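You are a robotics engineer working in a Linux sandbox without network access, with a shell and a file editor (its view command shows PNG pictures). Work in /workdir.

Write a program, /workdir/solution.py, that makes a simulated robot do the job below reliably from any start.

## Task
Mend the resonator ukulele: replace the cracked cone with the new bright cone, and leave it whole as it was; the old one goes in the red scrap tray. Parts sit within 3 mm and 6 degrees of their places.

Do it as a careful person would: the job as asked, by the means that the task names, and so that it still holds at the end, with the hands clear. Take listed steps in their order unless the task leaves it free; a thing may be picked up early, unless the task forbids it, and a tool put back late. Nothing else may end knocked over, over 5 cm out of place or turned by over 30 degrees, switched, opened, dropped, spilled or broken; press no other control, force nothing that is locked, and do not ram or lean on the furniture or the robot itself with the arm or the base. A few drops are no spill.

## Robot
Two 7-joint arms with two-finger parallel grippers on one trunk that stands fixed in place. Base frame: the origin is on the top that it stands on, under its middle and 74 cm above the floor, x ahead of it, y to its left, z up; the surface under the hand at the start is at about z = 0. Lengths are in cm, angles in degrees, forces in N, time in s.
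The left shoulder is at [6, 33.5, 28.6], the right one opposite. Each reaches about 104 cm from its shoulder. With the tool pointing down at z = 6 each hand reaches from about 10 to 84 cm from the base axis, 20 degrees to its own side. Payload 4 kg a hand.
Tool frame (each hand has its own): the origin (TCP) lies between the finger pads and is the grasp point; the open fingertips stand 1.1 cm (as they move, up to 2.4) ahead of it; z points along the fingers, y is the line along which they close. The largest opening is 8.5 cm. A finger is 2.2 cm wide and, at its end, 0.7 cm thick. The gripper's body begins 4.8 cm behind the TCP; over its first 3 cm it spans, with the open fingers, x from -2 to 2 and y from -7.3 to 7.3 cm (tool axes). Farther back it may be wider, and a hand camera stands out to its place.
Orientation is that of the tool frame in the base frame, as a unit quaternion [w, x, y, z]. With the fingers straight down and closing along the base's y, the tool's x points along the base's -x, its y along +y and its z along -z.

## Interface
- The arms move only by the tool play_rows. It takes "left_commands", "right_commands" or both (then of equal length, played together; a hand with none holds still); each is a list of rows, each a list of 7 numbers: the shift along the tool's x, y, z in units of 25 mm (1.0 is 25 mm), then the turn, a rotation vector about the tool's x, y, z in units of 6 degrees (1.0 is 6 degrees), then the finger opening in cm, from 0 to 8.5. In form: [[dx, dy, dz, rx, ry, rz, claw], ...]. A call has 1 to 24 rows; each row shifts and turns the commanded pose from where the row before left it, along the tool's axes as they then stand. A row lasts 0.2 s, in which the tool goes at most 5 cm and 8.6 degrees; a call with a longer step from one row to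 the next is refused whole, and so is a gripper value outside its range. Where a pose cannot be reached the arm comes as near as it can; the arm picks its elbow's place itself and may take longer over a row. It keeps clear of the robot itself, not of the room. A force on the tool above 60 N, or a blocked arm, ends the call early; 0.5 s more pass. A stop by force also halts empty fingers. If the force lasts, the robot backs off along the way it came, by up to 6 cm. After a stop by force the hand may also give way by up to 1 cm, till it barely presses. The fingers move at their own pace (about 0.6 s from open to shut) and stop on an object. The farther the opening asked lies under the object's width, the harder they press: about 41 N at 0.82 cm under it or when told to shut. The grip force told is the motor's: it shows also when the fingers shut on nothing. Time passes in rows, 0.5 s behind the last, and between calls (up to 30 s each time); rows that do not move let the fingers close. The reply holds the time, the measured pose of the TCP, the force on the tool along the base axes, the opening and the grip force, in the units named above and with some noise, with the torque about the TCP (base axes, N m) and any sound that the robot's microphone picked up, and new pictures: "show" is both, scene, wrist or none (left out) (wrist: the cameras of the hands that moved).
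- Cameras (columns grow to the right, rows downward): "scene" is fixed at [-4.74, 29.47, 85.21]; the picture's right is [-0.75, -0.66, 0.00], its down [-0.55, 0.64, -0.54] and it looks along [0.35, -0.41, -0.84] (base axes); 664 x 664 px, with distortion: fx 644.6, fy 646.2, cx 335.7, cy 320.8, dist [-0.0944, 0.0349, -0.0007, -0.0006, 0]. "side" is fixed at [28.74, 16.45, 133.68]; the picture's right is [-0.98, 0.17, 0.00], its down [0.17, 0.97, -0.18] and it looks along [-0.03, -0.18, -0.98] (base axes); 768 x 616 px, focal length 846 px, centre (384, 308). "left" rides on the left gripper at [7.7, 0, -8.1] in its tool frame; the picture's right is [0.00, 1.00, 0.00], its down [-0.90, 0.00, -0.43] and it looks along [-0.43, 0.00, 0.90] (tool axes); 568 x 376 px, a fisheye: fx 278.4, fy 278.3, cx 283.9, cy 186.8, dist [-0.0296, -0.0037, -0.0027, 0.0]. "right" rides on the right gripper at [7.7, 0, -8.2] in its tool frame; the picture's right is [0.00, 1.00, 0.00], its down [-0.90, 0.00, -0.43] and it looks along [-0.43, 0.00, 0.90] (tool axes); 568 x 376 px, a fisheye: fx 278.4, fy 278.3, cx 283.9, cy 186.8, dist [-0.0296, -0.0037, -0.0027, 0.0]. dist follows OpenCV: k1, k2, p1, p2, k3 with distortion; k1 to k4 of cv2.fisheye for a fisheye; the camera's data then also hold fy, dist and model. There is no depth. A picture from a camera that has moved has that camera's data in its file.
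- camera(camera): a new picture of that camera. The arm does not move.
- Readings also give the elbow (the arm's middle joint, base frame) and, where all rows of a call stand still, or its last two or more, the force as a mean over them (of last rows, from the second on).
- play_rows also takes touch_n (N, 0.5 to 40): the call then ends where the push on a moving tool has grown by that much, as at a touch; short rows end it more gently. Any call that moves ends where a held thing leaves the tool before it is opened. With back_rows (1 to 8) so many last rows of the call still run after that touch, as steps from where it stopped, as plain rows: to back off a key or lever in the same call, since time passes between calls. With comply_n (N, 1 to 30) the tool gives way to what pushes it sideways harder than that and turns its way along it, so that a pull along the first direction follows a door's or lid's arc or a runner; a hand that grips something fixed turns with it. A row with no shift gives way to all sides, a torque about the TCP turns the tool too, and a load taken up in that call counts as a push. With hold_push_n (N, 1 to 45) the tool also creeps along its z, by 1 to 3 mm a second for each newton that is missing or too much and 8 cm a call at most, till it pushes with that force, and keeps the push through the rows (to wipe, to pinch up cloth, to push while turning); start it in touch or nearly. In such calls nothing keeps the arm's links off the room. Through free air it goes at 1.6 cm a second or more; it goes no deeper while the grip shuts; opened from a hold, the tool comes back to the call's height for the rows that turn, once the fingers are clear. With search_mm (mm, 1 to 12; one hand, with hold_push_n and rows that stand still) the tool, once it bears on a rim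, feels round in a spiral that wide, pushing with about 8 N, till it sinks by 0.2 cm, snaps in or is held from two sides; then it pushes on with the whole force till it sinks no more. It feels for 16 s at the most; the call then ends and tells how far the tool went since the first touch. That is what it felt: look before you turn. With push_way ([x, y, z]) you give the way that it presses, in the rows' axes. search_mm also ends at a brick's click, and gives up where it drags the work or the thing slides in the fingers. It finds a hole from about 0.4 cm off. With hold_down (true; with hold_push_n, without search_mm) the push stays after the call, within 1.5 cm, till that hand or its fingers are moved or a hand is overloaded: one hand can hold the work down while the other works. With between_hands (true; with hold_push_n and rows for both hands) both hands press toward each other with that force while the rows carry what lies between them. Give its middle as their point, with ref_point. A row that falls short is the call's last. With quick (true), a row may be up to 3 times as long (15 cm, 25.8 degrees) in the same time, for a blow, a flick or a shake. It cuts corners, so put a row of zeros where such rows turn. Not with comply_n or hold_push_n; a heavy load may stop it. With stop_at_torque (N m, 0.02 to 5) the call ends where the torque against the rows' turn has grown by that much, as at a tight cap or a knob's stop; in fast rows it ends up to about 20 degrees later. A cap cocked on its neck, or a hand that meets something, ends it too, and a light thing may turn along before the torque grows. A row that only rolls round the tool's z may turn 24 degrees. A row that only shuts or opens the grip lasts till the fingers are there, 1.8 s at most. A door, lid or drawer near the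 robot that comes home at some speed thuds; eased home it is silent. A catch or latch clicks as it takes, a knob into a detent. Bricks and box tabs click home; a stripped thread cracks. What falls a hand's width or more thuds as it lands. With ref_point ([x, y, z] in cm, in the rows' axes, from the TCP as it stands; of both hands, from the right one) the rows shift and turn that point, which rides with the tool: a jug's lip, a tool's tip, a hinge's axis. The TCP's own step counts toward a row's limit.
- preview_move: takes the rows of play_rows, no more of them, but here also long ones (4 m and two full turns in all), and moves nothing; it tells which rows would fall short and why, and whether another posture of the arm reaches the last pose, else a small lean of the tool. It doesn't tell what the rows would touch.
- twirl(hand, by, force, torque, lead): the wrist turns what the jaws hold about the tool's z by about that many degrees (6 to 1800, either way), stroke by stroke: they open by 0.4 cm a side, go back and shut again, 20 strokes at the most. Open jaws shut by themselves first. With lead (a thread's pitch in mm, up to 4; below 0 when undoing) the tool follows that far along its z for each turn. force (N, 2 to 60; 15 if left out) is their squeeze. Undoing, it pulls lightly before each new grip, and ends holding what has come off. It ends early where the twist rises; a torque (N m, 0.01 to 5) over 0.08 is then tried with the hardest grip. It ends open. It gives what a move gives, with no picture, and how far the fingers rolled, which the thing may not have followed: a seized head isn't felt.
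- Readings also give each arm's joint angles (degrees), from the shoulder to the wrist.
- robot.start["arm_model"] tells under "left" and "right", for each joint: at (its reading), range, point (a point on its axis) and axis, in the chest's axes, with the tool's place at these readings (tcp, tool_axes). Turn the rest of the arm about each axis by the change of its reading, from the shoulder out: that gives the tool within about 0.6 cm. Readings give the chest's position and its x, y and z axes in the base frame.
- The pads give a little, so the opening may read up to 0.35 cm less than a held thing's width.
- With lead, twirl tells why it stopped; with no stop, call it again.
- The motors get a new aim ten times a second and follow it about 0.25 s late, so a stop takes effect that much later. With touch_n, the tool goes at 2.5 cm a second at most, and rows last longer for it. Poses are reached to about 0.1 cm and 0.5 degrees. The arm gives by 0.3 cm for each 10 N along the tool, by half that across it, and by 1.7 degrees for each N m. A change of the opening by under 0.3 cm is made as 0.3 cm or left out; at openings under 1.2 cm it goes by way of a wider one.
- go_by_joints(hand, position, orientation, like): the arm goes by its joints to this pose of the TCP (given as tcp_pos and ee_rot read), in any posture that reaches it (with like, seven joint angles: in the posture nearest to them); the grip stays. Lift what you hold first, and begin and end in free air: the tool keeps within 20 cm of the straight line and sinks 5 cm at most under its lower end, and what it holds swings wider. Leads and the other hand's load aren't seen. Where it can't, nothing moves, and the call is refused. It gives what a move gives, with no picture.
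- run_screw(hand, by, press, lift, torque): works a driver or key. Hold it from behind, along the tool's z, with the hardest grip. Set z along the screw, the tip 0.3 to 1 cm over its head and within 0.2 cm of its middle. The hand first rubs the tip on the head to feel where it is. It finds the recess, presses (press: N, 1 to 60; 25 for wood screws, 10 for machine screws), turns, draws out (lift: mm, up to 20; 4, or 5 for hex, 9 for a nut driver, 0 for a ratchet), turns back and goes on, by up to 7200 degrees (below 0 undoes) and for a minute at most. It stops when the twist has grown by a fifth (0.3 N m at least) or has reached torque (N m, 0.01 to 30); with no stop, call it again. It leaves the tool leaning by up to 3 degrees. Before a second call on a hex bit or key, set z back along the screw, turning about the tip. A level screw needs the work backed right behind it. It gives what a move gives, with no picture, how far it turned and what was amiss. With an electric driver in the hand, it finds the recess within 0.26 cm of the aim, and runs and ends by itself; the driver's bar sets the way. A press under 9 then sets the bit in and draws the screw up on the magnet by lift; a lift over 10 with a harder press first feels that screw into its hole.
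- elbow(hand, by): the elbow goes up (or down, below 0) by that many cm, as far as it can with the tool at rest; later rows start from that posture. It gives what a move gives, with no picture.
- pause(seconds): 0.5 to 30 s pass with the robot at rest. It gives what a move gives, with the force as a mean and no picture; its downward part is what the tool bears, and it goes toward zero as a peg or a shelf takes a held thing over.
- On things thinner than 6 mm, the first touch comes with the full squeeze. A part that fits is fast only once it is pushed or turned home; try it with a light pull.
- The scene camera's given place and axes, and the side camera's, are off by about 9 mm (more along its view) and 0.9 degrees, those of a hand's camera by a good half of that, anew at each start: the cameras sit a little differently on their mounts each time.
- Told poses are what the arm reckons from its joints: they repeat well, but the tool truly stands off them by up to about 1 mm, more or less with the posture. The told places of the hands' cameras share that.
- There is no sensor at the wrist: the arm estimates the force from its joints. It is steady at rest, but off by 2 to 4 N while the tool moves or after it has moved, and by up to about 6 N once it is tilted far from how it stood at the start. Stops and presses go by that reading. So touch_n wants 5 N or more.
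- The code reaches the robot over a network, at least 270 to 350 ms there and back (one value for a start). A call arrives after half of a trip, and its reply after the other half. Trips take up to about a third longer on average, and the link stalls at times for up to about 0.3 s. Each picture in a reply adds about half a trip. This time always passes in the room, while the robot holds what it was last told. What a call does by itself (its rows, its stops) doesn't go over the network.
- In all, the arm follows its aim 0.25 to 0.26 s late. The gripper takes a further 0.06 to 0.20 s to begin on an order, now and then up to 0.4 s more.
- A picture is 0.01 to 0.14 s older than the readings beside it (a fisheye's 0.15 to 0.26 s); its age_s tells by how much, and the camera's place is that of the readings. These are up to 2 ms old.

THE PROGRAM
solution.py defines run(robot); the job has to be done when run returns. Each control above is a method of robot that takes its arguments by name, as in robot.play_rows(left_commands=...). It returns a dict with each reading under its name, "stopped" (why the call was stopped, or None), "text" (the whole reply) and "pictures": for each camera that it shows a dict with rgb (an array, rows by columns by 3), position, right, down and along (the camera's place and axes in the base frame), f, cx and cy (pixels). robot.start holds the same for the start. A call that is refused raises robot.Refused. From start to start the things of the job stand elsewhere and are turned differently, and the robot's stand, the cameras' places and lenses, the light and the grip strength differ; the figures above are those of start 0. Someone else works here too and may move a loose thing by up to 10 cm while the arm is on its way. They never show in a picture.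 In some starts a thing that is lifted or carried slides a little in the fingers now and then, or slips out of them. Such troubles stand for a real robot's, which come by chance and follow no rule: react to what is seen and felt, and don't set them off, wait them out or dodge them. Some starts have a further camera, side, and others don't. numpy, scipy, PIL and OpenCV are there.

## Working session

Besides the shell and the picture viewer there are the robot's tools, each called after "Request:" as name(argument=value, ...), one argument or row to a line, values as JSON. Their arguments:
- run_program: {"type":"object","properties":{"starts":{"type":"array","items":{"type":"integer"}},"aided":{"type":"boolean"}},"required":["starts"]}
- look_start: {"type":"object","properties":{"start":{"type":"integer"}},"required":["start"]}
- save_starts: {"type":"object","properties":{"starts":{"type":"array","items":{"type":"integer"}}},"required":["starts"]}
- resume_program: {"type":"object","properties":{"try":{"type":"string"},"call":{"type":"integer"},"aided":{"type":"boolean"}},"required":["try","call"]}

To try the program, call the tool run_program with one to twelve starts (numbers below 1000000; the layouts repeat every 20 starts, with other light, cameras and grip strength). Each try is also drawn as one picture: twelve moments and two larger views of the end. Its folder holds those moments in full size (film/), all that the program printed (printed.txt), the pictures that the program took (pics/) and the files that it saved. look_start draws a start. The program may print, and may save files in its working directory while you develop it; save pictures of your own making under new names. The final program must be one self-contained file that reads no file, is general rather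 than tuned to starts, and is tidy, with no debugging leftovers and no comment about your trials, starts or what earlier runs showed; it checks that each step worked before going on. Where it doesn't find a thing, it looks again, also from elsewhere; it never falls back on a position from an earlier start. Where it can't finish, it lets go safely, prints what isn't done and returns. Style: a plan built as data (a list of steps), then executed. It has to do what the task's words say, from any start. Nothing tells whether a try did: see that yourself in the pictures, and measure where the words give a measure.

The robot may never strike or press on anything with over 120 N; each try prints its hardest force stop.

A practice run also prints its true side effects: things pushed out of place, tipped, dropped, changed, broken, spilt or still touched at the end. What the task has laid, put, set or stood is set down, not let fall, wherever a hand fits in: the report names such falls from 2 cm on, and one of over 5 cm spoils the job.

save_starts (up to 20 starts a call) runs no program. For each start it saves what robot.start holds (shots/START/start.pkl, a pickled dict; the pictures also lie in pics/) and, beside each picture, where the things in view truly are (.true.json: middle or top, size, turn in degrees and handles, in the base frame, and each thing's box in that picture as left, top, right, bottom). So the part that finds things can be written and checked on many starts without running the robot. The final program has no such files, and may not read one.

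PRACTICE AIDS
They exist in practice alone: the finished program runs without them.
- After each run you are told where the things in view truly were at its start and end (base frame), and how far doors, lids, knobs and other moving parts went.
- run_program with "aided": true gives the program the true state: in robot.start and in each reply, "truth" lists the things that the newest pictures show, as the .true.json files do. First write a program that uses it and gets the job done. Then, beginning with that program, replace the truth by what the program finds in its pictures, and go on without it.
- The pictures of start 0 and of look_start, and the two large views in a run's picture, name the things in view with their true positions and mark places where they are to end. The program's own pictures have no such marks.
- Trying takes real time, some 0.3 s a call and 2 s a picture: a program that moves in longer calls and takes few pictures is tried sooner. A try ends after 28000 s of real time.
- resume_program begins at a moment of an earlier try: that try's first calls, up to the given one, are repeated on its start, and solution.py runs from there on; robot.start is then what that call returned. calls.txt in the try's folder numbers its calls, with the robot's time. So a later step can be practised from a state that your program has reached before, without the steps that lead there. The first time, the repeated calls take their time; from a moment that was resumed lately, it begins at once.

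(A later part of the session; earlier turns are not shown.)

View /workdir/tmp/a.png

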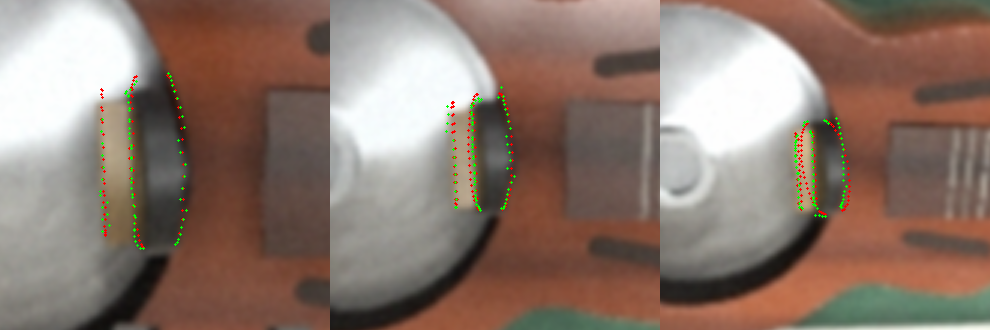

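```bash
cd /workdir && cat build.sh && wc -l dev/p*.py && cat dev/p1_head.py dev/p2_things.py
```

```text
#!/bin/bash
cd /workdir/dev
cat p1_head.py p2_things.py p3_view.py p2_arm.py p4_bench.py p5_job.py $@ > ../solution.py
python3 -m py_compile ../solution.py && wc -l ../solution.py
  125 dev/p1_head.py
  220 dev/p2_arm.py
  167 dev/p2_things.py
  336 dev/p3_view.py
  121 dev/p4_bench.py
  526 dev/p5_job.py
 1495 total
"""Replace the cracked cone of a resonator ukulele with the bright one.

The cover plate and the bridge biscuit are lifted off and set aside, the cracked cone goes into
the red tray, and the bright cone, the biscuit and the plate are stacked back into the well.
Lengths are in cm and angles in degrees, in the robot's base frame unless said otherwise.
"""
from collections import Counter, namedtuple
from dataclasses import dataclass, replace
from functools import cached_property
from itertools import product

import cv2
import numpy as np
from scipy import ndimage
from scipy.spatial.transform import Rotation

UP = np.array([0.0, 0.0, 1.0])
HANDS = ("left", "right")


class Trouble(Exception):
    """A step did not work out; the message tells why."""


class Unseated(Trouble):
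    """A part that an earlier step put in is not in its seat."""

    def __init__(self, part):
        super().__init__(f"the {part.name} does not sit in its place")
        self.part = part


# ------------------------------------------------------------------------------------ poses

def turn(axis, degrees):
    return Rotation.from_euler(axis, degrees, degrees=True).as_matrix()


def unit(v):
    return v / (np.linalg.norm(v, axis=-1, keepdims=True) + 1e-12)


def flat_length(v):
    return np.hypot(v[..., 0], v[..., 1])


def ramp(value, low, high):
    return np.clip((value - low) / (high - low), 0.0, 1.0)


def wrap(degrees, period=360.0):
    return (degrees + period / 2) % period - period / 2


def tilt_onto(axis):
    """The smallest rotation that takes the vertical to this axis."""
    about = np.cross(UP, axis)
    return Rotation.from_rotvec(unit(about) * np.arctan2(np.linalg.norm(about), axis[2])).as_matrix()


class Pose:
    """A position and a rotation matrix."""

    def __init__(self, p, R=np.eye(3)):
        self.p, self.R = np.array(p, float), np.array(R, float)

    def __mul__(self, other):
        return Pose(self(other.p), self.R @ other.R)

    def __call__(self, points):
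        return np.asarray(points) @ self.R.T + self.p

    def inverse(self):
        return Pose(-self.p @ self.R, self.R.T)

    def shifted(self, by):
        return Pose(self.p + by, self.R)

    def at_height(self, z):
        return Pose([*self.p[:2], z], self.R)

    def nudged(self, x):
        """Shifted by x[:3] and turned by the rotation vector x[3:6], both along its own axes."""
        return self * Pose(x[:3], Rotation.from_rotvec(x[3:6]).as_matrix())

    def spun(self, degrees):
        return Pose(self.p, self.R @ turn("z", degrees))

    def backed(self, distance):
        return Pose(self.p - distance * self.R[:, 2], self.R)

    def toward(self, other, share):
        rest = Rotation.from_matrix(self.R.T @ other.R).as_rotvec()
        return Pose(self.p + share * (other.p - self.p), self.R @ Rotation.from_rotvec(share * rest).as_matrix())

    def gap(self, other):
        """Distance and angle to another pose."""
        angle = Rotation.from_matrix(self.R.T @ other.R).magnitude()
        return np.linalg.norm(self.p - other.p), np.degrees(angle)

    def near(self, other, distance):
        """Whether another pose lies within the distance, where ten degrees count as 1 cm."""
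        return np.dot(self.gap(other), (1.0, 0.1)) < distance

    @property
    def tilt(self):
        return np.degrees(np.arccos(np.clip(self.R[2, 2], -1, 1)))

    @property
    def yaw(self):
        level = tilt_onto(self.R[:, 2]).T @ self.R
        return np.degrees(np.arctan2(level[1, 0], level[0, 0]))


def level(x, y, z, yaw=0.0):
    return Pose([x, y, z], turn("z", yaw))


def hand_down(p, yaw=0.0):
    """The tool pointing down; at yaw 0 the jaws close along y and the camera stands toward -x."""
    return Pose(p, turn("z", yaw) @ turn("y", 180))


def hand_yaw(R):
    return np.degrees(np.arctan2(-R[..., 0, 1], R[..., 1, 1]))


# ----------------------------------------------------------------------------------- things
# Each thing has its origin under its middle, at its foot. The ukulele's lies under the well, with
# y along the neck; the strap of the cover and the saddle of the biscuit run along x.

BODY_TOP = 5.9
WELL_FLOOR = 3.4
WELL_RADIUS = 7.72
TRAY_FLOOR = 0.4
FRETBOARD = np.array([0.0, 13.5, 6.5])  # a place on it near the well, with the body under it

# Colours against the cover's metal: ln(R/G), ln(G/B), leeway of these, least and most brightness.
COLOURS = {
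    "metal": (-0.02, -0.04, 0.15, 0.26, 9.0),
    "tarnish": (0.21, 0.24, 0.15, 0.10, 0.60),
    "red": (0.86, 0.05, 0.24, 0.15, 9.0),
    "wood": (0.42, 0.15, 0.23, 0.15, 9.0),
    "black": (0.02, -0.02, 0.14, 0.0, 0.34),
    "grey": (0.02, -0.02, 0.14, 0.0, 0.50),
    "yellow": (0.18, 0.34, 0.17, 0.30, 9.0),
}


def circle(radius, z=0.0, count=24, arc=(0, 360)):
    angles = np.radians(np.linspace(*arc, count, endpoint=False) + (arc[1] - arc[0]) / count / 2)
    return np.c_[radius * np.cos(angles), radius * np.sin(angles), np.full(count, z)]


def oblong(half_x, half_y, z=0.0):
    return np.array([(half_x, half_y, z), (-half_x, half_y, z), (-half_x, -half_y, z), (half_x, -half_y, z)])


def wall(points, normals, foot, top, tone):
    """The upper and lower edges of an upright wall.

    A row holds a point, the normals of the two faces that meet there, and whether the inner side
    looks brighter (1), darker (-1) or either (0). An edge shows where just one face is in sight.
    """
    ones = np.ones((len(points), 1))
    return np.vstack([np.c_[points[:, :2], z * ones, normals, face * UP * ones, tone * ones]
                      for z, face in ((top, 1), (foot, -1))])


def drum(radius, foot, top, tone=0, count=72):
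    return wall(circle(radius, 0, count), circle(1, 0, count), foot, top, tone)


def side(a, b, foot, top, tone=0, count=8):
    """A straight wall from a to b, with the thing to its left."""
    points = np.linspace(a, b, 2 * count + 1)[1::2]
    return wall(points, np.tile(unit(np.array([b[1] - a[1], a[0] - b[0], 0.0])), (count, 1)), foot, top, tone)


def block(half_x, half_y, foot, top, tone=0, counts=(10, 10)):
    corners = oblong(half_x, half_y)
    return np.vstack([side(corners[k - 1], corners[k], foot, top, tone, counts[k % 2]) for k in range(4)])


def carried(edges, pose):
    return np.c_[pose(edges[:, :3]), edges[:, 3:6] @ pose.R.T, edges[:, 6:9] @ pose.R.T, edges[:, 9]]


@dataclass(frozen=True, eq=False)
class Thing:
    name: str
    radius: float
    height: float
    patches: list                       # (colour, points, weight); a weight below 0 means any other colour
    outlines: list                      # groups of edges, each of which has to be seen
    highest: float = 0                  # its foot lies no higher than this
    steepest: float = 0                 # and it tilts no more than this
    period: float = 0                   # it looks the same after this turn; 0 if it is round
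    dots: np.ndarray = None
    width: float = 0                    # between the fingers
    opening: float = 0                  # of the jaws, before and after
    grip: float = 0                     # height of the TCP over its foot
    by_rim: bool = False                # a rim is held equally well at any lean of the hand


def cone(name, colour, tone):
    return Thing(
        name, 7.55, 3.1,
        [(colour, np.vstack([circle(7.0, 0.3), circle(4.5, 1.3, 12)]), 1.0), (colour, circle(8.1), -1.0),
         (colour, np.vstack([circle(1.6, 3.0, 8), circle(2.3, 2.1, 8)]), 0.4)],
        [drum(7.56, 0.0, 0.03, tone, 90), np.vstack([drum(1.9, 3.03, 3.03, 0, 20), drum(1.28, 2.95, 2.95, 0, 14)])],
        highest=8, steepest=45, width=3.81, opening=6.0, grip=4.45)


CRACKED = cone("cracked cone", "tarnish", 0)
BRIGHT = cone("bright cone", "metal", 1)
HOLES = [(4.0, 0), (4.7, -5), (4.7, 5), (5.4, -9), (5.4, 0), (5.4, 9), (6.1, -4), (6.1, 4), (6.8, 0)]
COVER = Thing(
    "cover plate", 8.6, 3.9,
    [("metal", np.vstack([circle(8.0, 0.8), circle(3.4, 1.7, 8)]), 1.0), ("metal", circle(9.2, 0.6), -0.8),
     ("metal", np.linspace((-2.4, 0, 3.9), (2.4, 0, 3.9), 7), 0.2)],
    [drum(8.6, 0.67, 0.7, 1),
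     np.vstack([drum(2.86, 1.82, 1.82, -1, 32),
                side((-2.5, -0.9), (2.5, -0.9), 3.6, 3.8, 0, 14), side((2.5, 0.9), (-2.5, 0.9), 3.6, 3.8, 0, 14)])],
    highest=9, steepest=45, period=180,
    dots=np.array([turn("z", 22.5 + 45 * k + a) @ (r, 0, 2.485 - 0.223 * r) for k in range(8) for r, a in HOLES]),
    width=1.8, opening=4.0, grip=4.5)
SADDLE = np.vstack([block(1.9, 0.205, foot, 2.1, 1, (3, 12)) for foot in (1.35, 2.1)])
BISCUIT = Thing(
    "biscuit", 2.2, 2.2,
    [("grey", np.vstack([circle(1.6, 1.2, 6, (30, 150)), circle(1.6, 1.2, 6, (210, 330))]), 1.0),
     ("black", circle(3.0, 0.8, 16), -0.5), ("yellow", np.linspace((-1.6, 0, 2.0), (1.6, 0, 2.0), 7), 0.8)],
    [drum(2.19, 0.41, 1.18, -1, 48), SADDLE],
    highest=8, steepest=35, period=180, width=0.41, opening=1.6, grip=3.8)
# The biscuit lying on its saddle, described with its peg upward.
UPTURNED = Thing(
    "upturned biscuit", 2.2, 2.2,
    [("black", np.vstack([circle(1.7, 1.8, 16), circle(0.6, 2.2, 4)]), 1.0), ("black", circle(3.0, 1.4, 16), -1.0),
     ("black", circle(0.1, 2.2, 3), 0.3)],
    [drum(2.19, 1.02, 1.79, 0, 48), drum(1.15, 2.15, 2.15, 0, 16)],
    highest=7, steepest=50, width=4.4, opening=5.3, grip=2.75, by_rim=True)
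# The biscuit leaning on its rim, as it may against the edge of the well, with its saddle toward -y.
TIPPED = Pose((0, 0.75, 1.9), turn("x", 70))
LEANING = Thing(
    "leaning biscuit", 1.2, 4.4,
    [("yellow", TIPPED(np.linspace((-1.6, 0.2, 1.8), (1.6, 0.2, 1.8), 7)), 1.0),
     ("grey", TIPPED(circle(2.2, 0.8, 8, (45, 135))), 1.0),
     ("yellow", TIPPED(np.vstack([oblong(1.4, 1.3, 1.2), oblong(2.6, 0.2, 1.8), oblong(0.8, 0.2, 2.8)])), -0.6)],
    [carried(SADDLE, TIPPED), carried(drum(2.19, 0.41, 1.18, 0, 48), TIPPED)],
    highest=5, steepest=25, period=360)
BISCUIT_FORMS = (BISCUIT, LEANING, UPTURNED)
TRAY = Thing(
    "red tray", 9.25, 2.0,
    [("red", block(8.4, 8.4, 1.2, 1.2, counts=(4, 4))[:, :3], 1.0),
     ("red", block(10.4, 10.4, 1.2, 1.2, counts=(4, 4))[:, :3], -1.0)],
    [block(9.28, 9.28, 0.25, 1.85, counts=(20, 20))], period=90)
UKULELE = Thing(
    "ukulele", 10.3, 6.7,
    [("wood", circle(9.5, 6, 20, (115, 425)), 1.0), ("wood", circle(7.0, 6), -0.7),
     ("wood", np.vstack([oblong(5.5, 1.8, 6), oblong(3.0, 3.6, 6)]) + (0, 12.8, 0), 0.5)],
    [drum(WELL_RADIUS, 5.82, 5.82, -1, 90),
     np.vstack([side((2.34, 10.5), (1.78, 38), 6.4, 6.4, 0, 20), side((-1.78, 38), (-2.34, 10.5), 6.4, 6.4, 0, 20)]
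               + [side(*[(3.64 * k + 0.46 * way, 11.4), (4.15 * k + 0.46 * way, 14.6)][::way], 5.95, 5.95, -1, 6)
                  for k in (-1, 1) for way in (-1, 1)])],
    period=360)
# With its cover on, the well's rim is hidden.
WHOLE_UKULELE = replace(UKULELE, outlines=[drum(8.6, 6.07, 6.1, 1), UKULELE.outlines[1]])

# The height of a part's foot when it sits in the ukulele, how far it sinks into that seat, and
# the part that has to be in before it.
Seat = namedtuple("Seat", "height sink base")
SEATS = {CRACKED: Seat(WELL_FLOOR, 2.6, None), BRIGHT: Seat(WELL_FLOOR, 2.6, None),
         BISCUIT: Seat(6.1, 0.4, BRIGHT), COVER: Seat(5.4, 0.6, BISCUIT)}


def off_body(local):
    """Distance outside the body's outline, for points in the ukulele's frame."""
    return np.minimum(flat_length(local) - UKULELE.radius, flat_length(local - (0, 12, 0)) - 7.0)


def from_neck(local):
    """The way from the neck's middle line to each point."""
    return (local - np.clip(local, (0, 15, 0), (0, 46, 0))) * (1, 1, 0)


def off_neck(local):
    return flat_length(from_neck(local)) - 2.8


def off_wood(local):
    """Distance outside the ukulele's top, which has the well as a hole."""
    return np.maximum(np.minimum(off_body(local), off_neck(local)), WELL_RADIUS - flat_length(local))
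```

```bash
cd /workdir && cat dev/p3_view.py
```

```text
# --------------------------------------------------------------------------------- pictures

def fingertip(opening):
    """How far the fingertips stand ahead of the TCP."""
    return 2.4 - 1.3 * (opening / 8.5) ** 2.5


def finger_hulls(opening):
    """Corner points of the convex pieces that make up the gripper, in the tool frame."""
    inner, tip = opening / 2, fingertip(opening)
    pad = [(x, y, z) for x in (-1.1, 1.1) for y, z in
           ((inner, tip), (inner + 0.7, tip), (inner + 1.5, tip - 3.8), (inner, tip - 3.8))]
    link = [(x, y, z) for x in (-1.9, 1.9) for y, z in
            ((inner + 0.3, tip - 3.4), (inner + 2.6, tip - 3.6), (6.2 + inner / 4, -6.3), (0.0, -7.0))]
    return [np.array(hull) * (1, side, 1) for hull in (pad, link) for side in (-1, 1)]


def white_of(colours, percent):
    """The hue of the palest few percent of the colours that are not overexposed."""
    colours = colours[colours.max(1) <= max(238, np.percentile(colours.max(1), 20))]
    white = np.median(colours[colours.min(1) >= np.percentile(colours.min(1), 100 - percent)], axis=0)
    return 255 * white / white.max()


class View:
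    """A picture from the fisheye camera of a hand."""

    def __init__(self, picture, arm, ukulele=None):
        self.arm, self.tool, self.opening, self.ukulele = arm, arm.tool, arm.width, ukulele
        axes = np.transpose([picture["right"], picture["down"], picture["along"]])
        self.told = Pose(picture["position"], Rotation.from_matrix(axes).as_matrix())
        self.focal = np.array([picture["f"], picture["fy"]])
        self.middle = np.array([picture["cx"], picture["cy"]])
        self.lens = np.r_[picture["dist"][::-1], 1.0]
        self.raw = cv2.GaussianBlur(picture["rgb"].astype(np.float32), (0, 0), 0.7)
        if arm.white is None:
            arm.white = white_of(self.raw.reshape(-1, 3), 12)
        self.rgb = self.raw / arm.white.astype(np.float32)
        self.clear, self.likeness = self.clear_pixels(), {}

    @property
    def camera(self):
        return self.told.nudged(self.arm.mount)

    def project(self, points, camera=None):
        q = (camera or self.camera).inverse()(points)
        side = np.hypot(q[..., 0], q[..., 1]) + 1e-9
        angle = np.minimum(np.arctan2(side, q[..., 2]), 1.5)
        return q[..., :2] * (angle * np.polyval(self.lens, angle ** 2) / side)[..., None] * self.focal + self.middle

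    def at_height(self, pixels, z):
        """The points at this height that the pixels look at."""
        flat = (pixels - self.middle) / self.focal
        angle = bent = np.linalg.norm(flat, axis=-1, keepdims=True)
        for _ in range(6):
            angle = bent / np.polyval(self.lens, angle ** 2)
        camera = self.camera
        ray = np.concatenate([unit(flat) * np.sin(angle), np.cos(angle)], -1) @ camera.R.T
        return camera.p + ray * ((z - camera.p[2]) / np.minimum(ray[..., 2], -0.05))[..., None]

    def clear_pixels(self):
        """The part of the picture that lies inside the lens's circle and beside the fingers."""
        clear = np.zeros(self.rgb.shape[:2], np.uint8)
        cv2.circle(clear, tuple(int(v) for v in self.middle), int(1.03 * self.focal[0]), 1, -1)
        for hull in finger_hulls(self.opening):
            cv2.fillConvexPoly(clear, cv2.convexHull(self.project(self.tool(hull)).astype(np.int32)), 0)
        return cv2.erode(clear, np.ones((7, 7), np.uint8), borderValue=0)

    @staticmethod
    def read(image, pixels):
        flat = pixels.reshape(-1, pixels.shape[-2], 2).astype(np.float32)
        return cv2.remap(image, flat, None, cv2.INTER_LINEAR).reshape(pixels.shape[:-1] + image.shape[2:])

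    def shows(self, points, pixels):
        """Which of the points are in the picture, behind neither the fingers nor the ukulele's top."""
        shown = self.read(self.clear, pixels) > 0
        if self.ukulele is not None:
            eye = self.camera.p
            crossing = eye + (points - eye) * ((eye[2] - BODY_TOP) / (eye[2] - points[..., 2:]))
            shown &= (off_wood(self.ukulele.inverse()(crossing)) > 0.2) | (points[..., 2] > BODY_TOP - 0.7)
        return shown

    @cached_property
    def spots(self):
        """Centres of the small dark spots on bright ground."""
        grey = self.rgb.mean(2)
        ground = cv2.morphologyEx(grey, cv2.MORPH_CLOSE, cv2.getStructuringElement(cv2.MORPH_ELLIPSE, (15, 15)))
        depth = (1 - grey / (ground + 0.03)) * (ground > 0.35)
        floor = np.maximum(0.5 * cv2.dilate(depth, np.ones((7, 7), np.uint8)), 0.17)
        count, labels, stats, _ = cv2.connectedComponentsWithStats((depth > floor).astype(np.uint8), connectivity=4)
        small = [k for k in range(1, count) if stats[k, 4] >= 3 and stats[k, 2:4].max() <= 14]
        centres = ndimage.center_of_mass(np.maximum(depth - 0.8 * floor, 0), labels, small)
        return np.array(centres + [(-99, -99)])[:, ::-1]

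    def like(self, colour):
        """How well each pixel fits a colour, from 0 to 1."""
        if colour not in self.likeness:
            red, green, leeway, least, most = COLOURS[colour]
            off = np.linalg.norm(self.hues - np.float32([red, green]), axis=2) / leeway
            light = self.rgb.max(2) + 1e-3
            lit = ramp(light, 0.8 * least, 1.2 * least + 1e-3) * ramp(light, 1.2 * most, 0.8 * most)
            self.likeness[colour] = (ramp(off, 1.25, 0.75) * lit).astype(np.float32)
        return self.likeness[colour]

    @cached_property
    def hues(self):
        return -np.diff(np.log(cv2.GaussianBlur(self.rgb, (0, 0), 0.8) + 0.01), axis=2)


# ---------------------------------------------------------------------------------- finding

# Model points, the pixels where they were seen, the directions in which those are known, and
# how many were looked for.
Match = namedtuple("Match", "view points pixels normals sought")
# How far a thing may lie from a guess: shifts in cm and turns in radians, along its own axes.
LOOSE = np.array([2.0, 2.0, 1.0, 0.15, 0.15, 0.3])
FLAT = np.array([2.0, 2.0, 0.0, 0.0, 0.0, 0.3])


def match_edges(view, edges, pose, reach):
    """Look across each visible edge of the model for the picture's edge."""
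    points, first, second = pose(edges[:, :3]), edges[:, 3:6] @ pose.R.T, edges[:, 6:9] @ pose.R.T
    sight, pixels = view.camera.p - points, view.project(points)
    seen = ((sight * first).sum(1) * (sight * second).sum(1) < 0) & view.shows(points, pixels)
    edges, points, first, second, pixels = (a[seen] for a in (edges, points, first, second, pixels))
    if not seen.any():
        return Match(view, points, pixels, pixels, 0)
    along = unit(view.project(points + 0.01 * np.cross(first, second)) - pixels)
    normals = along[:, ::-1] * (1, -1)
    normals *= np.sign(((view.project(points + 0.01 * (first + second)) - pixels) * normals).sum(1))[:, None]
    steps = np.arange(-reach - 1.0, reach + 1.01, 0.5)
    across = pixels[:, None] + normals[:, None] * steps[:, None]
    profile = np.mean([view.read(view.rgb, across + t * along[:, None]) for t in (-1.5, 0, 1.5)], axis=0)
    jump, steps = profile[:, :-4] - profile[:, 4:], steps[2:-2]
    strength = np.linalg.norm(jump, axis=2) * (jump[..., :2].sum(2) * edges[:, 9:] >= 0)
    peaks = (strength[:, 1:-1] >= strength[:, :-2]) & (strength[:, 1:-1] > strength[:, 2:])
    peaks &= view.read(view.clear, across[:, 3:-3]) > 0
    rating = peaks * np.sqrt(strength[:, 1:-1]) * np.exp(-0.7 * (steps[1:-1] / reach) ** 2)
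    rows, best = np.arange(len(edges)), rating.argmax(1) + 1
    before, peak, after = (strength[rows, best + k] for k in (-1, 0, 1))
    offset = steps[best] + 0.25 * (before - after) / np.minimum(before - 2 * peak + after, -1e-6)
    found = (rating.max(1) > 0) & (peak > 0.016 + 0.05 * profile[rows, best + 2].mean(1))
    pixels = pixels + normals * offset[:, None]
    return Match(view, edges[found, :3], pixels[found], normals[found], len(edges))


def match_dots(view, dots, pose, reach):
    """Pair the model's dots with the picture's spots; each pair counts along both axes, and doubly."""
    points = pose(dots)
    pixels = view.project(points)
    seen = view.shows(points, pixels)
    distance = np.linalg.norm(pixels[:, None] - view.spots, axis=2)
    found = seen & (distance.min(1) < reach)
    return Match(view, dots[found].repeat(2, 0), view.spots[distance.argmin(1)[found]].repeat(2, 0),
                 np.tile(2 * np.eye(2), (found.sum(), 1)), 2 * seen.sum())


def misses(match, pose, camera=None):
    return ((match.view.project(pose(match.points), camera) - match.pixels) * match.normals).sum(1)


def hits(matches, pose):
    return sum((np.abs(misses(m, pose)) < np.linalg.norm(m.normals, axis=1)).sum() for m in matches)


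def adjust(residuals, x, leeway, scatter):
    """Robust least squares; leeway tells how far each unknown is expected to lie from zero."""
    for _ in range(3):
        r = residuals(x)
        J = np.transpose([(residuals(x + 1e-4 * e) - r) / 1e-4 for e in np.eye(len(x))])
        weights = (scatter / (scatter ** 2 + r ** 2)) ** 2
        x = x - np.linalg.solve(J.T * weights @ J + np.diag(leeway ** -2.0), J.T @ (weights * r) + x / leeway ** 2)
    return x


def fit(views, thing, guess, reach=8.0):
    """Draw the thing's edges and dots onto those in the pictures."""
    leeway = (LOOSE if thing.steepest else FLAT) * (1, 1, 1, 1, 1, thing.period > 0) + 1e-5
    edges = np.vstack(thing.outlines)

    def matches(pose, reach, dots):
        return ([match_edges(view, edges, pose, reach) for view in views]
                + [match_dots(view, dots, pose, reach) for view in views if dots is not None])

    def settle(guess, reaches, dots=None):
        x = np.zeros(6)
        for reach in reaches:
            found = matches(guess.nudged(x), reach, dots)
            x = adjust(lambda x: np.concatenate([misses(m, guess.nudged(x)) for m in found]), x, leeway, 0.3 * reach)
        return guess.nudged(x)

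    pose = settle(guess, np.geomspace(reach, 2.0, 5))
    if thing.period:
        span = 48 if thing.period == 360 else 22.5
        pose = max((pose.spun(angle) for angle in sorted(np.arange(-span, span + 1, 1.5), key=abs)),
                   key=lambda pose: sum(len(m.points) for m in matches(pose, 2.0, thing.dots)))
    return settle(pose, (4.0, 3.0, 2.0), thing.dots)


def colour_shares(views, thing, places, turns):
    """For each patch of the thing and each of many poses, the share that has the right colour."""
    shares = []
    for colour, patch, weight in thing.patches:
        points, right, count = places[:, None] + patch @ turns.transpose(0, 2, 1), 0.0, 0.0
        for view in views:
            pixels = view.project(points)
            shown, like = view.shows(points, pixels), view.read(view.like(colour), pixels)
            right += np.where(shown, like if weight > 0 else 1 - like, 0.15).sum(1)
            count += np.where(shown, 1.0, 0.3).sum(1)
        shares.append(right / count)
    return np.array(shares)


def shares(views, thing, pose):
    """For each outline and patch of the thing at this pose, the share that the pictures bear out."""
    groups = [[match_edges(view, edges, pose, 3.5) for view in views] for edges in thing.outlines]
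    if thing.dots is not None:
        groups.append([match_dots(view, thing.dots, pose, 2.0) for view in views])
    return np.r_[[(hits(group, pose) + 1.5) / (sum(m.sought for m in group) + 3) for group in groups],
                 colour_shares(views, thing, pose.p[None], pose.R[None])[:, 0]]


def sunk(view, thing, places, turns):
    """For each of many poses, how deep a part would lie in the table or in the ukulele's body."""
    rim, ground = places[:, None] + circle(thing.radius - 0.7, 0.3, 12) @ turns.transpose(0, 2, 1), 0.0
    if view.ukulele is not None and thing.highest:
        local = view.ukulele.inverse()(rim)
        ground = (off_body(local) < 0) * np.where(off_wood(local) < -0.3, BODY_TOP, WELL_FLOOR)
    return (ground - rim[..., 2]).max(1)


def propose(views, thing, guess, within, steepest):
    """The poses where the colours fit best: random tries, each bettered in shrinking steps."""
    random, view, count = np.random.default_rng(0), views[-1], 4000
    colour, patch, _ = thing.patches[0]
    rows, columns = np.nonzero((view.like(colour) > 0.5) & (view.clear > 0))
    if not len(rows):
        return []
    picks, lifts, tilts = random.integers(len(rows), size=count), float(thing.highest > 0), float(steepest > 0)
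    heading, spin = random.uniform(-180, 180, (2, count)) * (1.0 if lifts else 0.25)
    angles = np.c_[heading, steepest * random.random(count), guess.yaw + spin - heading]
    turns = Rotation.from_euler("ZXZ", angles, degrees=True).as_matrix()
    offsets = np.einsum("nij,nj->ni", turns, patch[random.integers(len(patch), size=count)])
    heights = thing.highest * random.random(count) ** 2 + offsets[:, 2]
    places = view.at_height(np.c_[columns, rows][picks], heights) - offsets
    weights = np.abs([weight for _, _, weight in thing.patches])

    def score(places, turns):
        tilt = np.arccos(np.clip(turns[:, 2, 2], -1, 1))
        wrong = (tilt > np.radians(steepest + 1)) | (places[:, 2] > thing.highest + 0.1)
        wrong |= np.linalg.norm(places[:, :2] - guess.p[:2], axis=1) > within
        doubt = tilt + 2 * np.maximum(sunk(view, thing, places, turns), 0)
        return weights @ colour_shares(views, thing, places, turns) / weights.sum() - 0.05 * doubt - wrong

    def varied(order, alike, most):
        kept = []
        for k in order:
            if (np.linalg.norm(places[kept, :2] - places[k, :2], axis=1) < thing.radius).sum() < alike:
                kept.append(k)
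        return kept[:most]

    kept = varied(np.argsort(-score(places, turns))[:600], 8, 32)
    places, turns, rows = places[kept], turns[kept], np.arange(len(kept))
    for size in np.geomspace(1, 0.12, 16):
        noise = size * random.normal(size=(len(kept), 24, 7)) * (random.random((len(kept), 24, 7)) < 0.5)
        noise[:, 0] = 0
        sight = unit(places - view.camera.p)[:, None]
        shifts = thing.radius * noise[..., :3] * (0.2, 0.2, 0.1 * lifts) + 2 * lifts * noise[..., 3:4] * sight
        tried = places[:, None] + shifts
        spun = Rotation.from_rotvec((noise[..., 4:] * (0.2 * tilts, 0.2 * tilts, 0.6)).reshape(-1, 3)).as_matrix()
        spun = spun.reshape(len(kept), 24, 3, 3) @ turns[:, None]
        scores = score(tried.reshape(-1, 3), spun.reshape(-1, 3, 3)).reshape(len(kept), 24)
        places, turns = tried[rows, scores.argmax(1)], spun[rows, scores.argmax(1)]
    best = scores.max(1)
    return [Pose(places[k], turns[k]) for k in varied(np.argsort(-best), 4, 8) if best[k] > 0.6]


def find(views, thing, guess, within=0.0):
    """The thing's pose at the guess, or else anywhere within that distance of it; None if unseen."""
    view = views[-1]

    def merit(pose):
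        seen = shares(views, thing, pose)
        holes = np.linalg.norm(view.at_height(view.spots, pose.p[2] + 1.0) - pose.p, axis=1) < thing.radius - 0.5
        unlikely = pose.tilt > thing.steepest + 5 or sunk(view, thing, pose.p[None], pose.R[None]) > 0.7
        if unlikely or thing is BRIGHT and holes.sum() > 15:
            return 0.0
        edges = seen[:-len(thing.patches)]
        if pose.gap(guess)[0] < 1.0 and edges.min() > 0.55:
            return max(edges.mean(), seen.mean())       # where it is expected, glare may hide its colours
        return seen.mean() if seen.min() > 0.3 and seen[0] > 0.45 else 0.0

    def best_of(poses):
        angles = (0,) if thing.dots is None else (0, 45, 90, 135)
        return max((pose.spun(angle) for pose in poses for angle in angles), key=merit)

    best = best_of([fit(views, thing, guess)])
    for steepest in sorted({0, thing.steepest}):
        if within and merit(best) < 0.82:
            proposed = propose(views, thing, guess, within, steepest)
            best = best_of([best] + [fit(views, thing, pose, 10.0) for pose in proposed])
    if merit(best) < 0.68:
        return None
    if thing.radius * np.radians(best.tilt) < 0.2:
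        middle = thing.height / 2 * UP
        best = level(*best(middle) - middle, best.yaw)
    turned = wrap(guess.yaw - best.yaw)
    return best.spun(thing.period * np.round(turned / thing.period) if thing.period else turned)


def calibrate(views, cover):
    """Learn how a camera sits on its mount, and its white, from the holes of the seated cover plate."""
    arm, matches = views[0].arm, []
    for view in views:
        pose = find([view], COVER, cover, 8.0)
        if pose is not None:
            pose = pose.spun(45 * np.round(wrap(cover.yaw - pose.yaw) / 45))
            matches.append(match_dots(view, COVER.dots, pose, 2.0))
    if len(matches) < len(views) - 1:
        raise Trouble(f"the {arm.hand} camera does not see the cover plate well enough")

    def residuals(x):
        return np.concatenate([misses(m, cover.nudged(x[6:]), m.view.told.nudged(x[:6])) for m in matches])

    x = np.zeros(12)
    for scatter in (30.0, 5.0, 1.0):
        x = adjust(residuals, x, np.r_[np.full(3, 1.0), np.full(3, 0.02), FLAT + 1e-5], scatter)
    if np.median(np.abs(residuals(x))) > 0.8:
        raise Trouble(f"the {arm.hand} camera's views of the cover plate disagree")
    arm.mount, cover = x[:6], cover.nudged(x[6:])
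    ring = cover(circle(7.7, 0.85, 40))
    pixels = [view.project(ring) for view in views]
    arm.white = white_of(np.vstack([v.read(v.raw, p)[v.shows(ring, p)] for v, p in zip(views, pixels)]), 100)
    return cover
```

```bash
cd /workdir && cat dev/p2_arm.py dev/p4_bench.py
```

```text
# ------------------------------------------------------------------------------------- arms

# Corners of the open gripper and its camera, in the tool frame.
HAND_OUTLINE = np.array([[0, 0, 2.4], [0, 7.3, -5], [0, -7.3, -5], [0, 5, 1], [0, -5, 1], [10, 0, -8]], float)
WRIST = 31.0                            # how far it lies behind the TCP
# Upper arm leaning back and hand high: the whole top is then free for the other arm.
REST_JOINTS = np.array([0.0, -18.0, -15.0, 68.0, 0.0, 115.0, 150.0])


class Chain:
    """Kinematics of one arm, from the model that the robot tells."""

    def __init__(self, start, hand):
        model = start["arm_model"][hand]
        chest = Pose(start["chest position"], np.array(start["chest axes"]).T)
        self.at, self.range = np.array(model["at"]), np.array(model["range"])
        self.points, self.axes = chest(model["point"]), unit(np.array(model["axis"]) @ chest.R.T)
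        self.tool = chest * Pose(model["tcp"], Rotation.from_quat(np.roll(start[hand + "_ee_rot"], -1)).as_matrix())
        self.shoulder = self.points[1]
        self.side = np.sign(self.shoulder[1])

    def forward(self, joints):
        """For rows of joint angles: tool positions, tool rotations, joint points and joint axes."""
        joints = np.atleast_2d(joints)
        R, t = np.tile(np.eye(3), (len(joints), 1, 1)), np.zeros((len(joints), 3))
        points, axes = [], []
        for point, axis, angle in zip(self.points, self.axes, np.radians(joints - self.at).T):
            points.append(R @ point + t)
            axes.append(R @ axis)
            R = R @ Rotation.from_rotvec(np.outer(angle, axis)).as_matrix()
            t = points[-1] - R @ point
        return R @ self.tool.p + t, R @ self.tool.R, np.stack(points, 1), np.stack(axes, 1)

    def pose(self, joints):
        p, R, _, _ = self.forward(joints)
        return Pose(p[0], R[0])

    def bearing(self, p):
        return np.degrees(np.arctan2(p[..., 1] - self.shoulder[1], p[..., 0] - self.shoulder[0]))

    def spare_reach(self, p):
        """How far places of the wrist lie inside the ring that it reaches."""
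        distance = flat_length(p - self.shoulder)
        return np.minimum(distance - 27.0, 71.0 - distance)

    def solve(self, tool, spare=6.0):
        """The elbow-up posture that reaches the pose with some degrees to spare, or None."""
        joints = np.array([self.bearing(tool.p - WRIST * tool.R[:, 2]) * self.axes[0, 2], 30, 0, 90, 0, 60, 0])
        joints[6] = self.axes[0, 2] * (hand_yaw(tool.R) - hand_yaw(self.pose(joints).R))
        for _ in range(40):
            p, R, points, axes = (a[0] for a in self.forward(joints))
            miss = np.r_[tool.p - p, 20 * Rotation.from_matrix(tool.R @ R.T).as_rotvec()]
            if np.linalg.norm(miss) < 0.02:
                joints = wrap(joints)
                free = (joints > self.range[:, 0] + spare) & (joints < self.range[:, 1] - spare)
                return joints if free.all() and joints[3] > 20 else None
            J = np.vstack([np.cross(axes, p - points).T, 20 * axes.T]) * [1, 1, 0.2, 1, 1, 1, 1]
            step = np.degrees(J.T @ np.linalg.solve(J @ J.T + 4 * np.eye(6), miss)) * [1, 1, 0.2, 1, 1, 1, 1]
            joints = joints + step * min(1.0, 20 / np.abs(step).max())
        return None

    def outline(self, joints):
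        """Elbow, wrist and the hand's corners for rows of joint angles."""
        p, R, points, _ = self.forward(joints)
        return np.concatenate([points[:, [3, 5]], p[:, None] + HAND_OUTLINE @ R.transpose(0, 2, 1)], 1)

    def route(self, start, goal):
        """Postures from start to goal that stay inboard, high and off the trunk.

        Nothing is known of the walls, so the arm goes no farther out, ahead or down than its own
        shoulder line or than the two ends of the way show to be free.
        """
        ends = self.outline([start, goal])
        out = np.maximum((ends[..., 1] * self.side).max(0), abs(self.shoulder[1]) + 1.0) + 0.3
        out[2:] = max(out[2:].max(), abs(self.shoulder[1]) + 5.0)
        ahead, low = max(ends[..., 0].max() + 2.0, self.shoulder[0] + 42.0), min(ends[..., 2].min() - 0.5, 30.0)

        def cost(way):
            steps = np.vstack([np.linspace(a, b, 20) for a, b in zip(way, way[1:])])
            pts = self.outline(steps)
            near_post = np.minimum(14.0 - pts[..., 0], 24.0 - pts[..., 1] * self.side)
            excess = (pts[..., 1] * self.side - out, pts[..., 0] - ahead, low - pts[..., 2],
                      near_post - max(near_post[0].max(), near_post[-1].max(), 0.0))
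            return sum(max(e.max(), 0.0) for e in excess), np.abs(np.diff(way, axis=0)).max(1).sum()

        if cost([start, goal])[0] == 0:
            return [start, goal]
        # With the upper arm upright the first and third joints can unwind against each other.
        upright = [np.array([q[0], 0, wrap(q[0] - 20), 75, 0, 105, q[6]]) for q in (start, goal)]
        best = min(np.linspace(start, goal, 4), np.array([start, *upright, goal]), key=cost)
        excess, length = cost(best)
        random = np.random.default_rng(0)
        for attempt in range(2000):
            way = best.copy()
            way[1:3] += random.normal(0, random.choice([3, 10, 30]), (2, 7)) * (random.random((2, 7)) < 0.4)
            way[1:3] = np.clip(way[1:3], self.range[:, 0] + 5, self.range[:, 1] - 5)
            e, l = cost(way)
            if 200 * e + l < 200 * excess + length:
                best, excess, length = way, e, l
            if excess == 0 and attempt > 200:
                break
        if excess > 0.5:
            raise Trouble("no safe way for the arm")
        return list(best)


class Arm:
    """One arm: straight moves by rows, long moves by joints, the jaws and the camera."""

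    def __init__(self, robot, hand, bench):
        self.robot, self.hand, self.bench, self.reply = robot, hand, bench, robot.start
        self.chain = Chain(robot.start, hand)
        self.aim = self.tool            # the pose that the robot was last told
        self.opening = min(self.width, 8.5)
        self.mount = np.zeros(6)        # how the camera truly sits against its told place
        self.white = None
        self.holding = None
        self.hold = None                # the held part's pose in the tool frame
        self.held_width = 0.0

    @property
    def tool(self):
        rotation = Rotation.from_quat(np.roll(self.reply[self.hand + "_ee_rot"], -1))
        return Pose(self.reply[self.hand + "_tcp_pos"], rotation.as_matrix())

    @property
    def joints(self):
        return np.array(self.reply[self.hand + "_joint angles"], float)

    @property
    def width(self):
        return self.reply[self.hand + "_grip_width"]

    def call(self, control, **arguments):
        """Use one of the robot's controls; returns why it was stopped, if it was."""
        try:
            self.reply = getattr(self.robot, control)(**arguments)
        except self.robot.Refused as refusal:
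            raise Trouble(f"{control} was refused: {refusal}") from refusal
        self.bench.hear(str(self.reply.get("heard")))
        stopped = self.reply["stopped"] or ""
        if stopped:
            self.aim = self.tool
        if self.holding and ("left the tool" in stopped or self.width < self.held_width - 0.25):
            part, self.holding, self.aim = self.holding, None, self.tool
            self.bench.fell(part, self.tool * self.hold)
            raise Trouble(f"the {part.name} slipped out of the fingers")
        return stopped

    def play(self, rows, **options):
        return self.call("play_rows", **{self.hand + "_commands": np.array(rows, float).tolist()}, **options)

    def move(self, *goals, step=3.0, touch=None):
        """Go straight from goal to goal; True if a touch ended the move."""
        way = [self.aim]
        for goal in goals:
            start = way[-1]
            distance, angle = start.gap(goal)
            count = int(np.ceil(max(distance / step, angle / 7.0, 0.1)))
            way += [start.toward(goal, (k + 1) / count) for k in range(count)]
        steps = [a.inverse() * b for a, b in zip(way, way[1:])]
        rows = [[*s.p / 2.5, *Rotation.from_matrix(s.R).as_rotvec(degrees=True) / 6, self.opening] for s in steps]
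        for first in range(0, len(rows), 24):
            self.aim = way[min(first + 24, len(rows))]
            stopped = self.play(rows[first:first + 24], **({"touch_n": touch} if touch else {}))
            distance, angle = self.tool.gap(self.aim)
            if touch and "force" in stopped:
                return True
            if stopped or distance > 0.8 or angle > 3:
                self.aim = self.tool
                raise Trouble(f"the {self.hand} hand did not get there: {stopped or 'it fell short'}")
        # The told pose is known only through the readings, which scatter a little round it.
        self.aim = self.aim.toward(self.tool, 0.5)
        return False

    def swing(self, joints):
        """Go to a posture by the joints, in short hops so that the arm keeps to the planned way."""
        way = self.chain.route(self.joints, joints)
        for a, b in zip(way, way[1:]):
            hops = int(np.ceil(np.abs((b - a) * [1, 1, 1, 1, 1, 1, 0.5]).max() / 45))
            for like in np.linspace(a, b, hops + 1)[1:]:
                goal = self.chain.pose(like)
                stopped = self.call("go_by_joints", hand=self.hand, position=goal.p.tolist(), like=like.tolist(),
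                                    orientation=np.roll(Rotation.from_matrix(goal.R).as_quat(), 1).tolist())
                self.aim = self.tool
                if stopped:
                    raise Trouble(f"the {self.hand} arm was stopped: {stopped}")

    def swing_to(self, tool):
        joints = self.chain.solve(tool)
        if joints is None:
            raise Trouble(f"the {self.hand} hand cannot reach {np.round(tool.p)}")
        self.swing(joints)

    def jaws(self, opening):
        if opening != self.opening:
            self.opening = opening
            self.play([[0, 0, 0, 0, 0, 0, opening]])

    def grip(self, part, pose):
        """Shut the jaws; True if they stop at the width of the part."""
        self.jaws(0.0)
        if max(part.width / 2, part.width - 0.45) < self.width < part.width + 0.25:
            self.holding, self.hold, self.held_width = part, self.tool.inverse() * pose, self.width
        return self.holding is part

    def push(self, force, **options):
        """Push straight down with this force."""
        down = -UP @ self.tool.R
        self.play([[0, 0, 0, 0, 0, 0, self.opening]] * 8, hold_push_n=force, push_way=down.tolist(), **options)
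        self.aim = self.tool

    def rise(self, by):
        """Aim this much higher, for when the arm gives way under a push or a pull."""
        self.play([[*(by / 10 * UP @ self.tool.R), 0, 0, 0, self.opening]] * 4)
        self.aim = self.tool

    def look(self):
        return View(self.robot.camera(camera=self.hand)["pictures"][self.hand], self, self.bench.places.get(UKULELE))


# ------------------------------------------------------------------------------------ bench

TALL = 28.0                             # whatever is neither bare top nor part of the job counts as this high
CELLS = np.stack(np.meshgrid(np.arange(-10.0, 90.0), np.arange(-70.0, 80.0), 0.0, indexing="ij"), -1)[:, :, 0]


def hand_points(opening):
    """Points on the fingers, the gripper, its camera and the wrist, in the tool frame."""
    body = [(10.0, y, z) for y in (-2.5, 2.5) for z in (-6.5, -11.0)]
    return np.vstack([*finger_hulls(opening), body, circle(4.5, -13.0, 8), circle(5.5, -22.0, 8)])


def part_points(part):
    """Points on the underside of a part."""
    return np.vstack([circle(part.radius, 0, 20), circle(0.6 * part.radius, 0, 10), circle(0.2 * part.radius, 0, 4)])


class Bench:
    """Where the things of the job are, and how much room there is round them."""

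    def __init__(self):
        self.places = {}
        self.rooms = np.full(CELLS.shape[:2], 99.0)
        self.latched = True             # whether the cover plate is fast in the ukulele

    def hear(self, sounds):
        """The cover plate snaps when it goes home and pops when it comes loose."""
        if "snap" in sounds or "pop" in sounds:
            self.latched = sounds.rfind("snap") > sounds.rfind("pop")

    def chart(self, views):
        """Map the bare top, each cell from the view that looks down on it most steeply."""
        pixels = [view.project(CELLS) for view in views]
        steep = np.array([unit(v.camera.p - CELLS)[..., 2] * v.shows(CELLS, p) for v, p in zip(views, pixels)])
        hues = np.choose(steep.argmax(0)[..., None], [v.read(v.hues, p) for v, p in zip(views, pixels)])
        seen, off = steep.max(0) > 0.5, self.off_things(CELLS)
        top = np.median(hues[seen & (off > 3) & (off < 8)], axis=0)
        low = seen & (np.linalg.norm(hues - top, axis=2) < 0.15) | (off < 3.0)
        self.rooms = ndimage.distance_transform_edt(~ndimage.binary_opening(~low, np.ones((3, 3))))

    def fell(self, part, pose):
        """Until it is seen again, a dropped part is taken to lie level under where it was lost."""
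        self.places[part] = level(*pose.p[:2], self.height(pose.p[None], 0.0, part)[0], pose.yaw)

    def room(self, points):
        """Distance to the nearest tall thing."""
        cells = np.moveaxis((points - CELLS[0, 0])[..., :2], -1, 0)
        return ndimage.map_coordinates(self.rooms, cells, order=1, mode="nearest")

    def solids(self, points, but):
        """The things as upright prisms: for each, how far the points lie outside its outline, and its top."""
        for thing, pose in self.places.items():
            local = pose.inverse()(points)
            if thing is UKULELE:
                wood = off_wood(local)
                yield wood, BODY_TOP
                yield np.maximum(wood, np.abs(local[..., 0]) - 2.8), thing.height       # neck and tailpiece
            elif thing is TRAY:
                yield np.abs(local[..., :2]).max(-1) - thing.radius, thing.height
            elif thing is not but:
                for radius, height in np.array([(1.0, 0.6), (0.4, 1.0)]) * (thing.radius, thing.height):
                    top = pose(circle(radius, height))
                    yield flat_length(points - top.mean(0)) - radius, top[:, 2].max()

    def off_things(self, points, but=None):
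        in_well = flat_length(points - self.places[UKULELE].p) - UKULELE.radius
        return np.min([in_well] + [off for off, _ in self.solids(points, but)], axis=0)

    def height(self, points, margin, but=None):
        """Height of the things of the job within the margin of each point."""
        tops = [top * ramp(off, margin + 0.5, margin - 0.5) for off, top in self.solids(points, but)]
        return np.max(tops + [np.zeros(points.shape[:-1])], axis=0)

    def crowding(self, points, but=None):
        """How badly a set of points on the hand crowds the things round it."""
        tall = np.minimum(3.0 - self.room(points), TALL - points[..., 2])
        low = np.maximum(self.height(points, 0.7, but) + 0.2 - points[..., 2], 0)
        return np.maximum(tall, 0).max(-1) ** 2 + 5 * (low.max(-1) + low.mean(-1))

    def spots(self, part, chains):
        """Bare places for a part, each with a cost: near, roomy and well within reach is best."""
        cells = CELLS[::2, ::2].reshape(-1, 3)
        room, off = self.room(cells) - part.radius, self.off_things(cells, part) - part.radius
        reach = np.max([chain.spare_reach(cells) for chain in chains], axis=0)
        way = flat_length(cells - self.places[part].p) + flat_length(cells - self.places[UKULELE].p)
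        cramped = np.maximum(6 - room, 0) + 0.7 * np.maximum(6 - off, 0)
        costs = 0.1 * way + cramped + 0.5 * np.maximum(8 - reach, 0)
        free = np.nonzero((room > 1.5) & (off > 1.5) & (reach > 0))[0]
        return [(costs[k], cells[k]) for k in sorted(free, key=costs.__getitem__)[:40]]

    def way(self, arm, goal):
        """Tool poses toward the goal: round tall things, and just high enough over the others."""
        start, chain = arm.aim, arm.chain
        points, gap = hand_points(arm.opening), 3.0
        if arm.holding:                 # carried low, a part does not fall far if it slips
            points, gap = np.vstack([points, arm.hold(part_points(arm.holding))]), min(arm.holding.radius / 2, 2.0)
        share = np.linspace(0, 1, int(4 + np.dot(start.gap(goal), (0.4, 0.1))))
        aside = np.stack(np.meshgrid(np.arange(-24, 25, 4), np.arange(-24, 25, 4), 0), -1).reshape(-1, 1, 3)
        places = start.p + np.outer(share, goal.p - start.p) + aside * np.sin(np.pi * share)[:, None]

        # The wrist rolls evenly, the way round which its range allows.
        joints, bearings = chain.solve(goal), chain.bearing(places)
        if joints is None:
            raise Trouble(f"the {arm.hand} hand cannot reach {np.round(goal.p)}")
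        roll, wanted = hand_yaw(goal.R) - hand_yaw(start.R), (joints[6] - arm.joints[6]) * chain.axes[0, 2]
        roll -= bearings[0, -1] - bearings[0, 0]
        roll += 360 * np.round((wanted - roll) / 360)
        yaws = hand_yaw(start.R) + bearings - bearings[:, :1] + roll * share
        first, last = (Pose(np.zeros(3), turn("z", -hand_yaw(end.R)) @ end.R) for end in (start, goal))
        turns = turn("z", yaws.reshape(-1, 1)).reshape(*yaws.shape, 3, 3) @ [first.toward(last, s).R for s in share]

        swept = places[:, :, None] + points @ turns.transpose(0, 1, 3, 2)
        lifts = np.maximum((self.height(swept, gap, arm.holding) + gap - swept[..., 2]).max(-1), 0)
        lifts = np.maximum(ndimage.maximum_filter1d(places[..., 2] + lifts, 3), places[..., 2]) - places[..., 2]
        tight = np.maximum(np.minimum(3.5 - self.room(swept), TALL - swept[..., 2] - lifts[..., None]), 0).max(-1)
        short = np.maximum(2.0 - chain.spare_reach(places - WRIST * turns[..., 2]), 0)
        length = np.linalg.norm(np.diff(places, axis=1), axis=2).sum(1)
        best = np.argmin(length + 4 * lifts.mean(1) + 30 * (tight ** 2 + short ** 2).mean(1))
        return [Pose(p + lift * UP, R) for p, lift, R in zip(places[best], lifts[best], turns[best])]
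```

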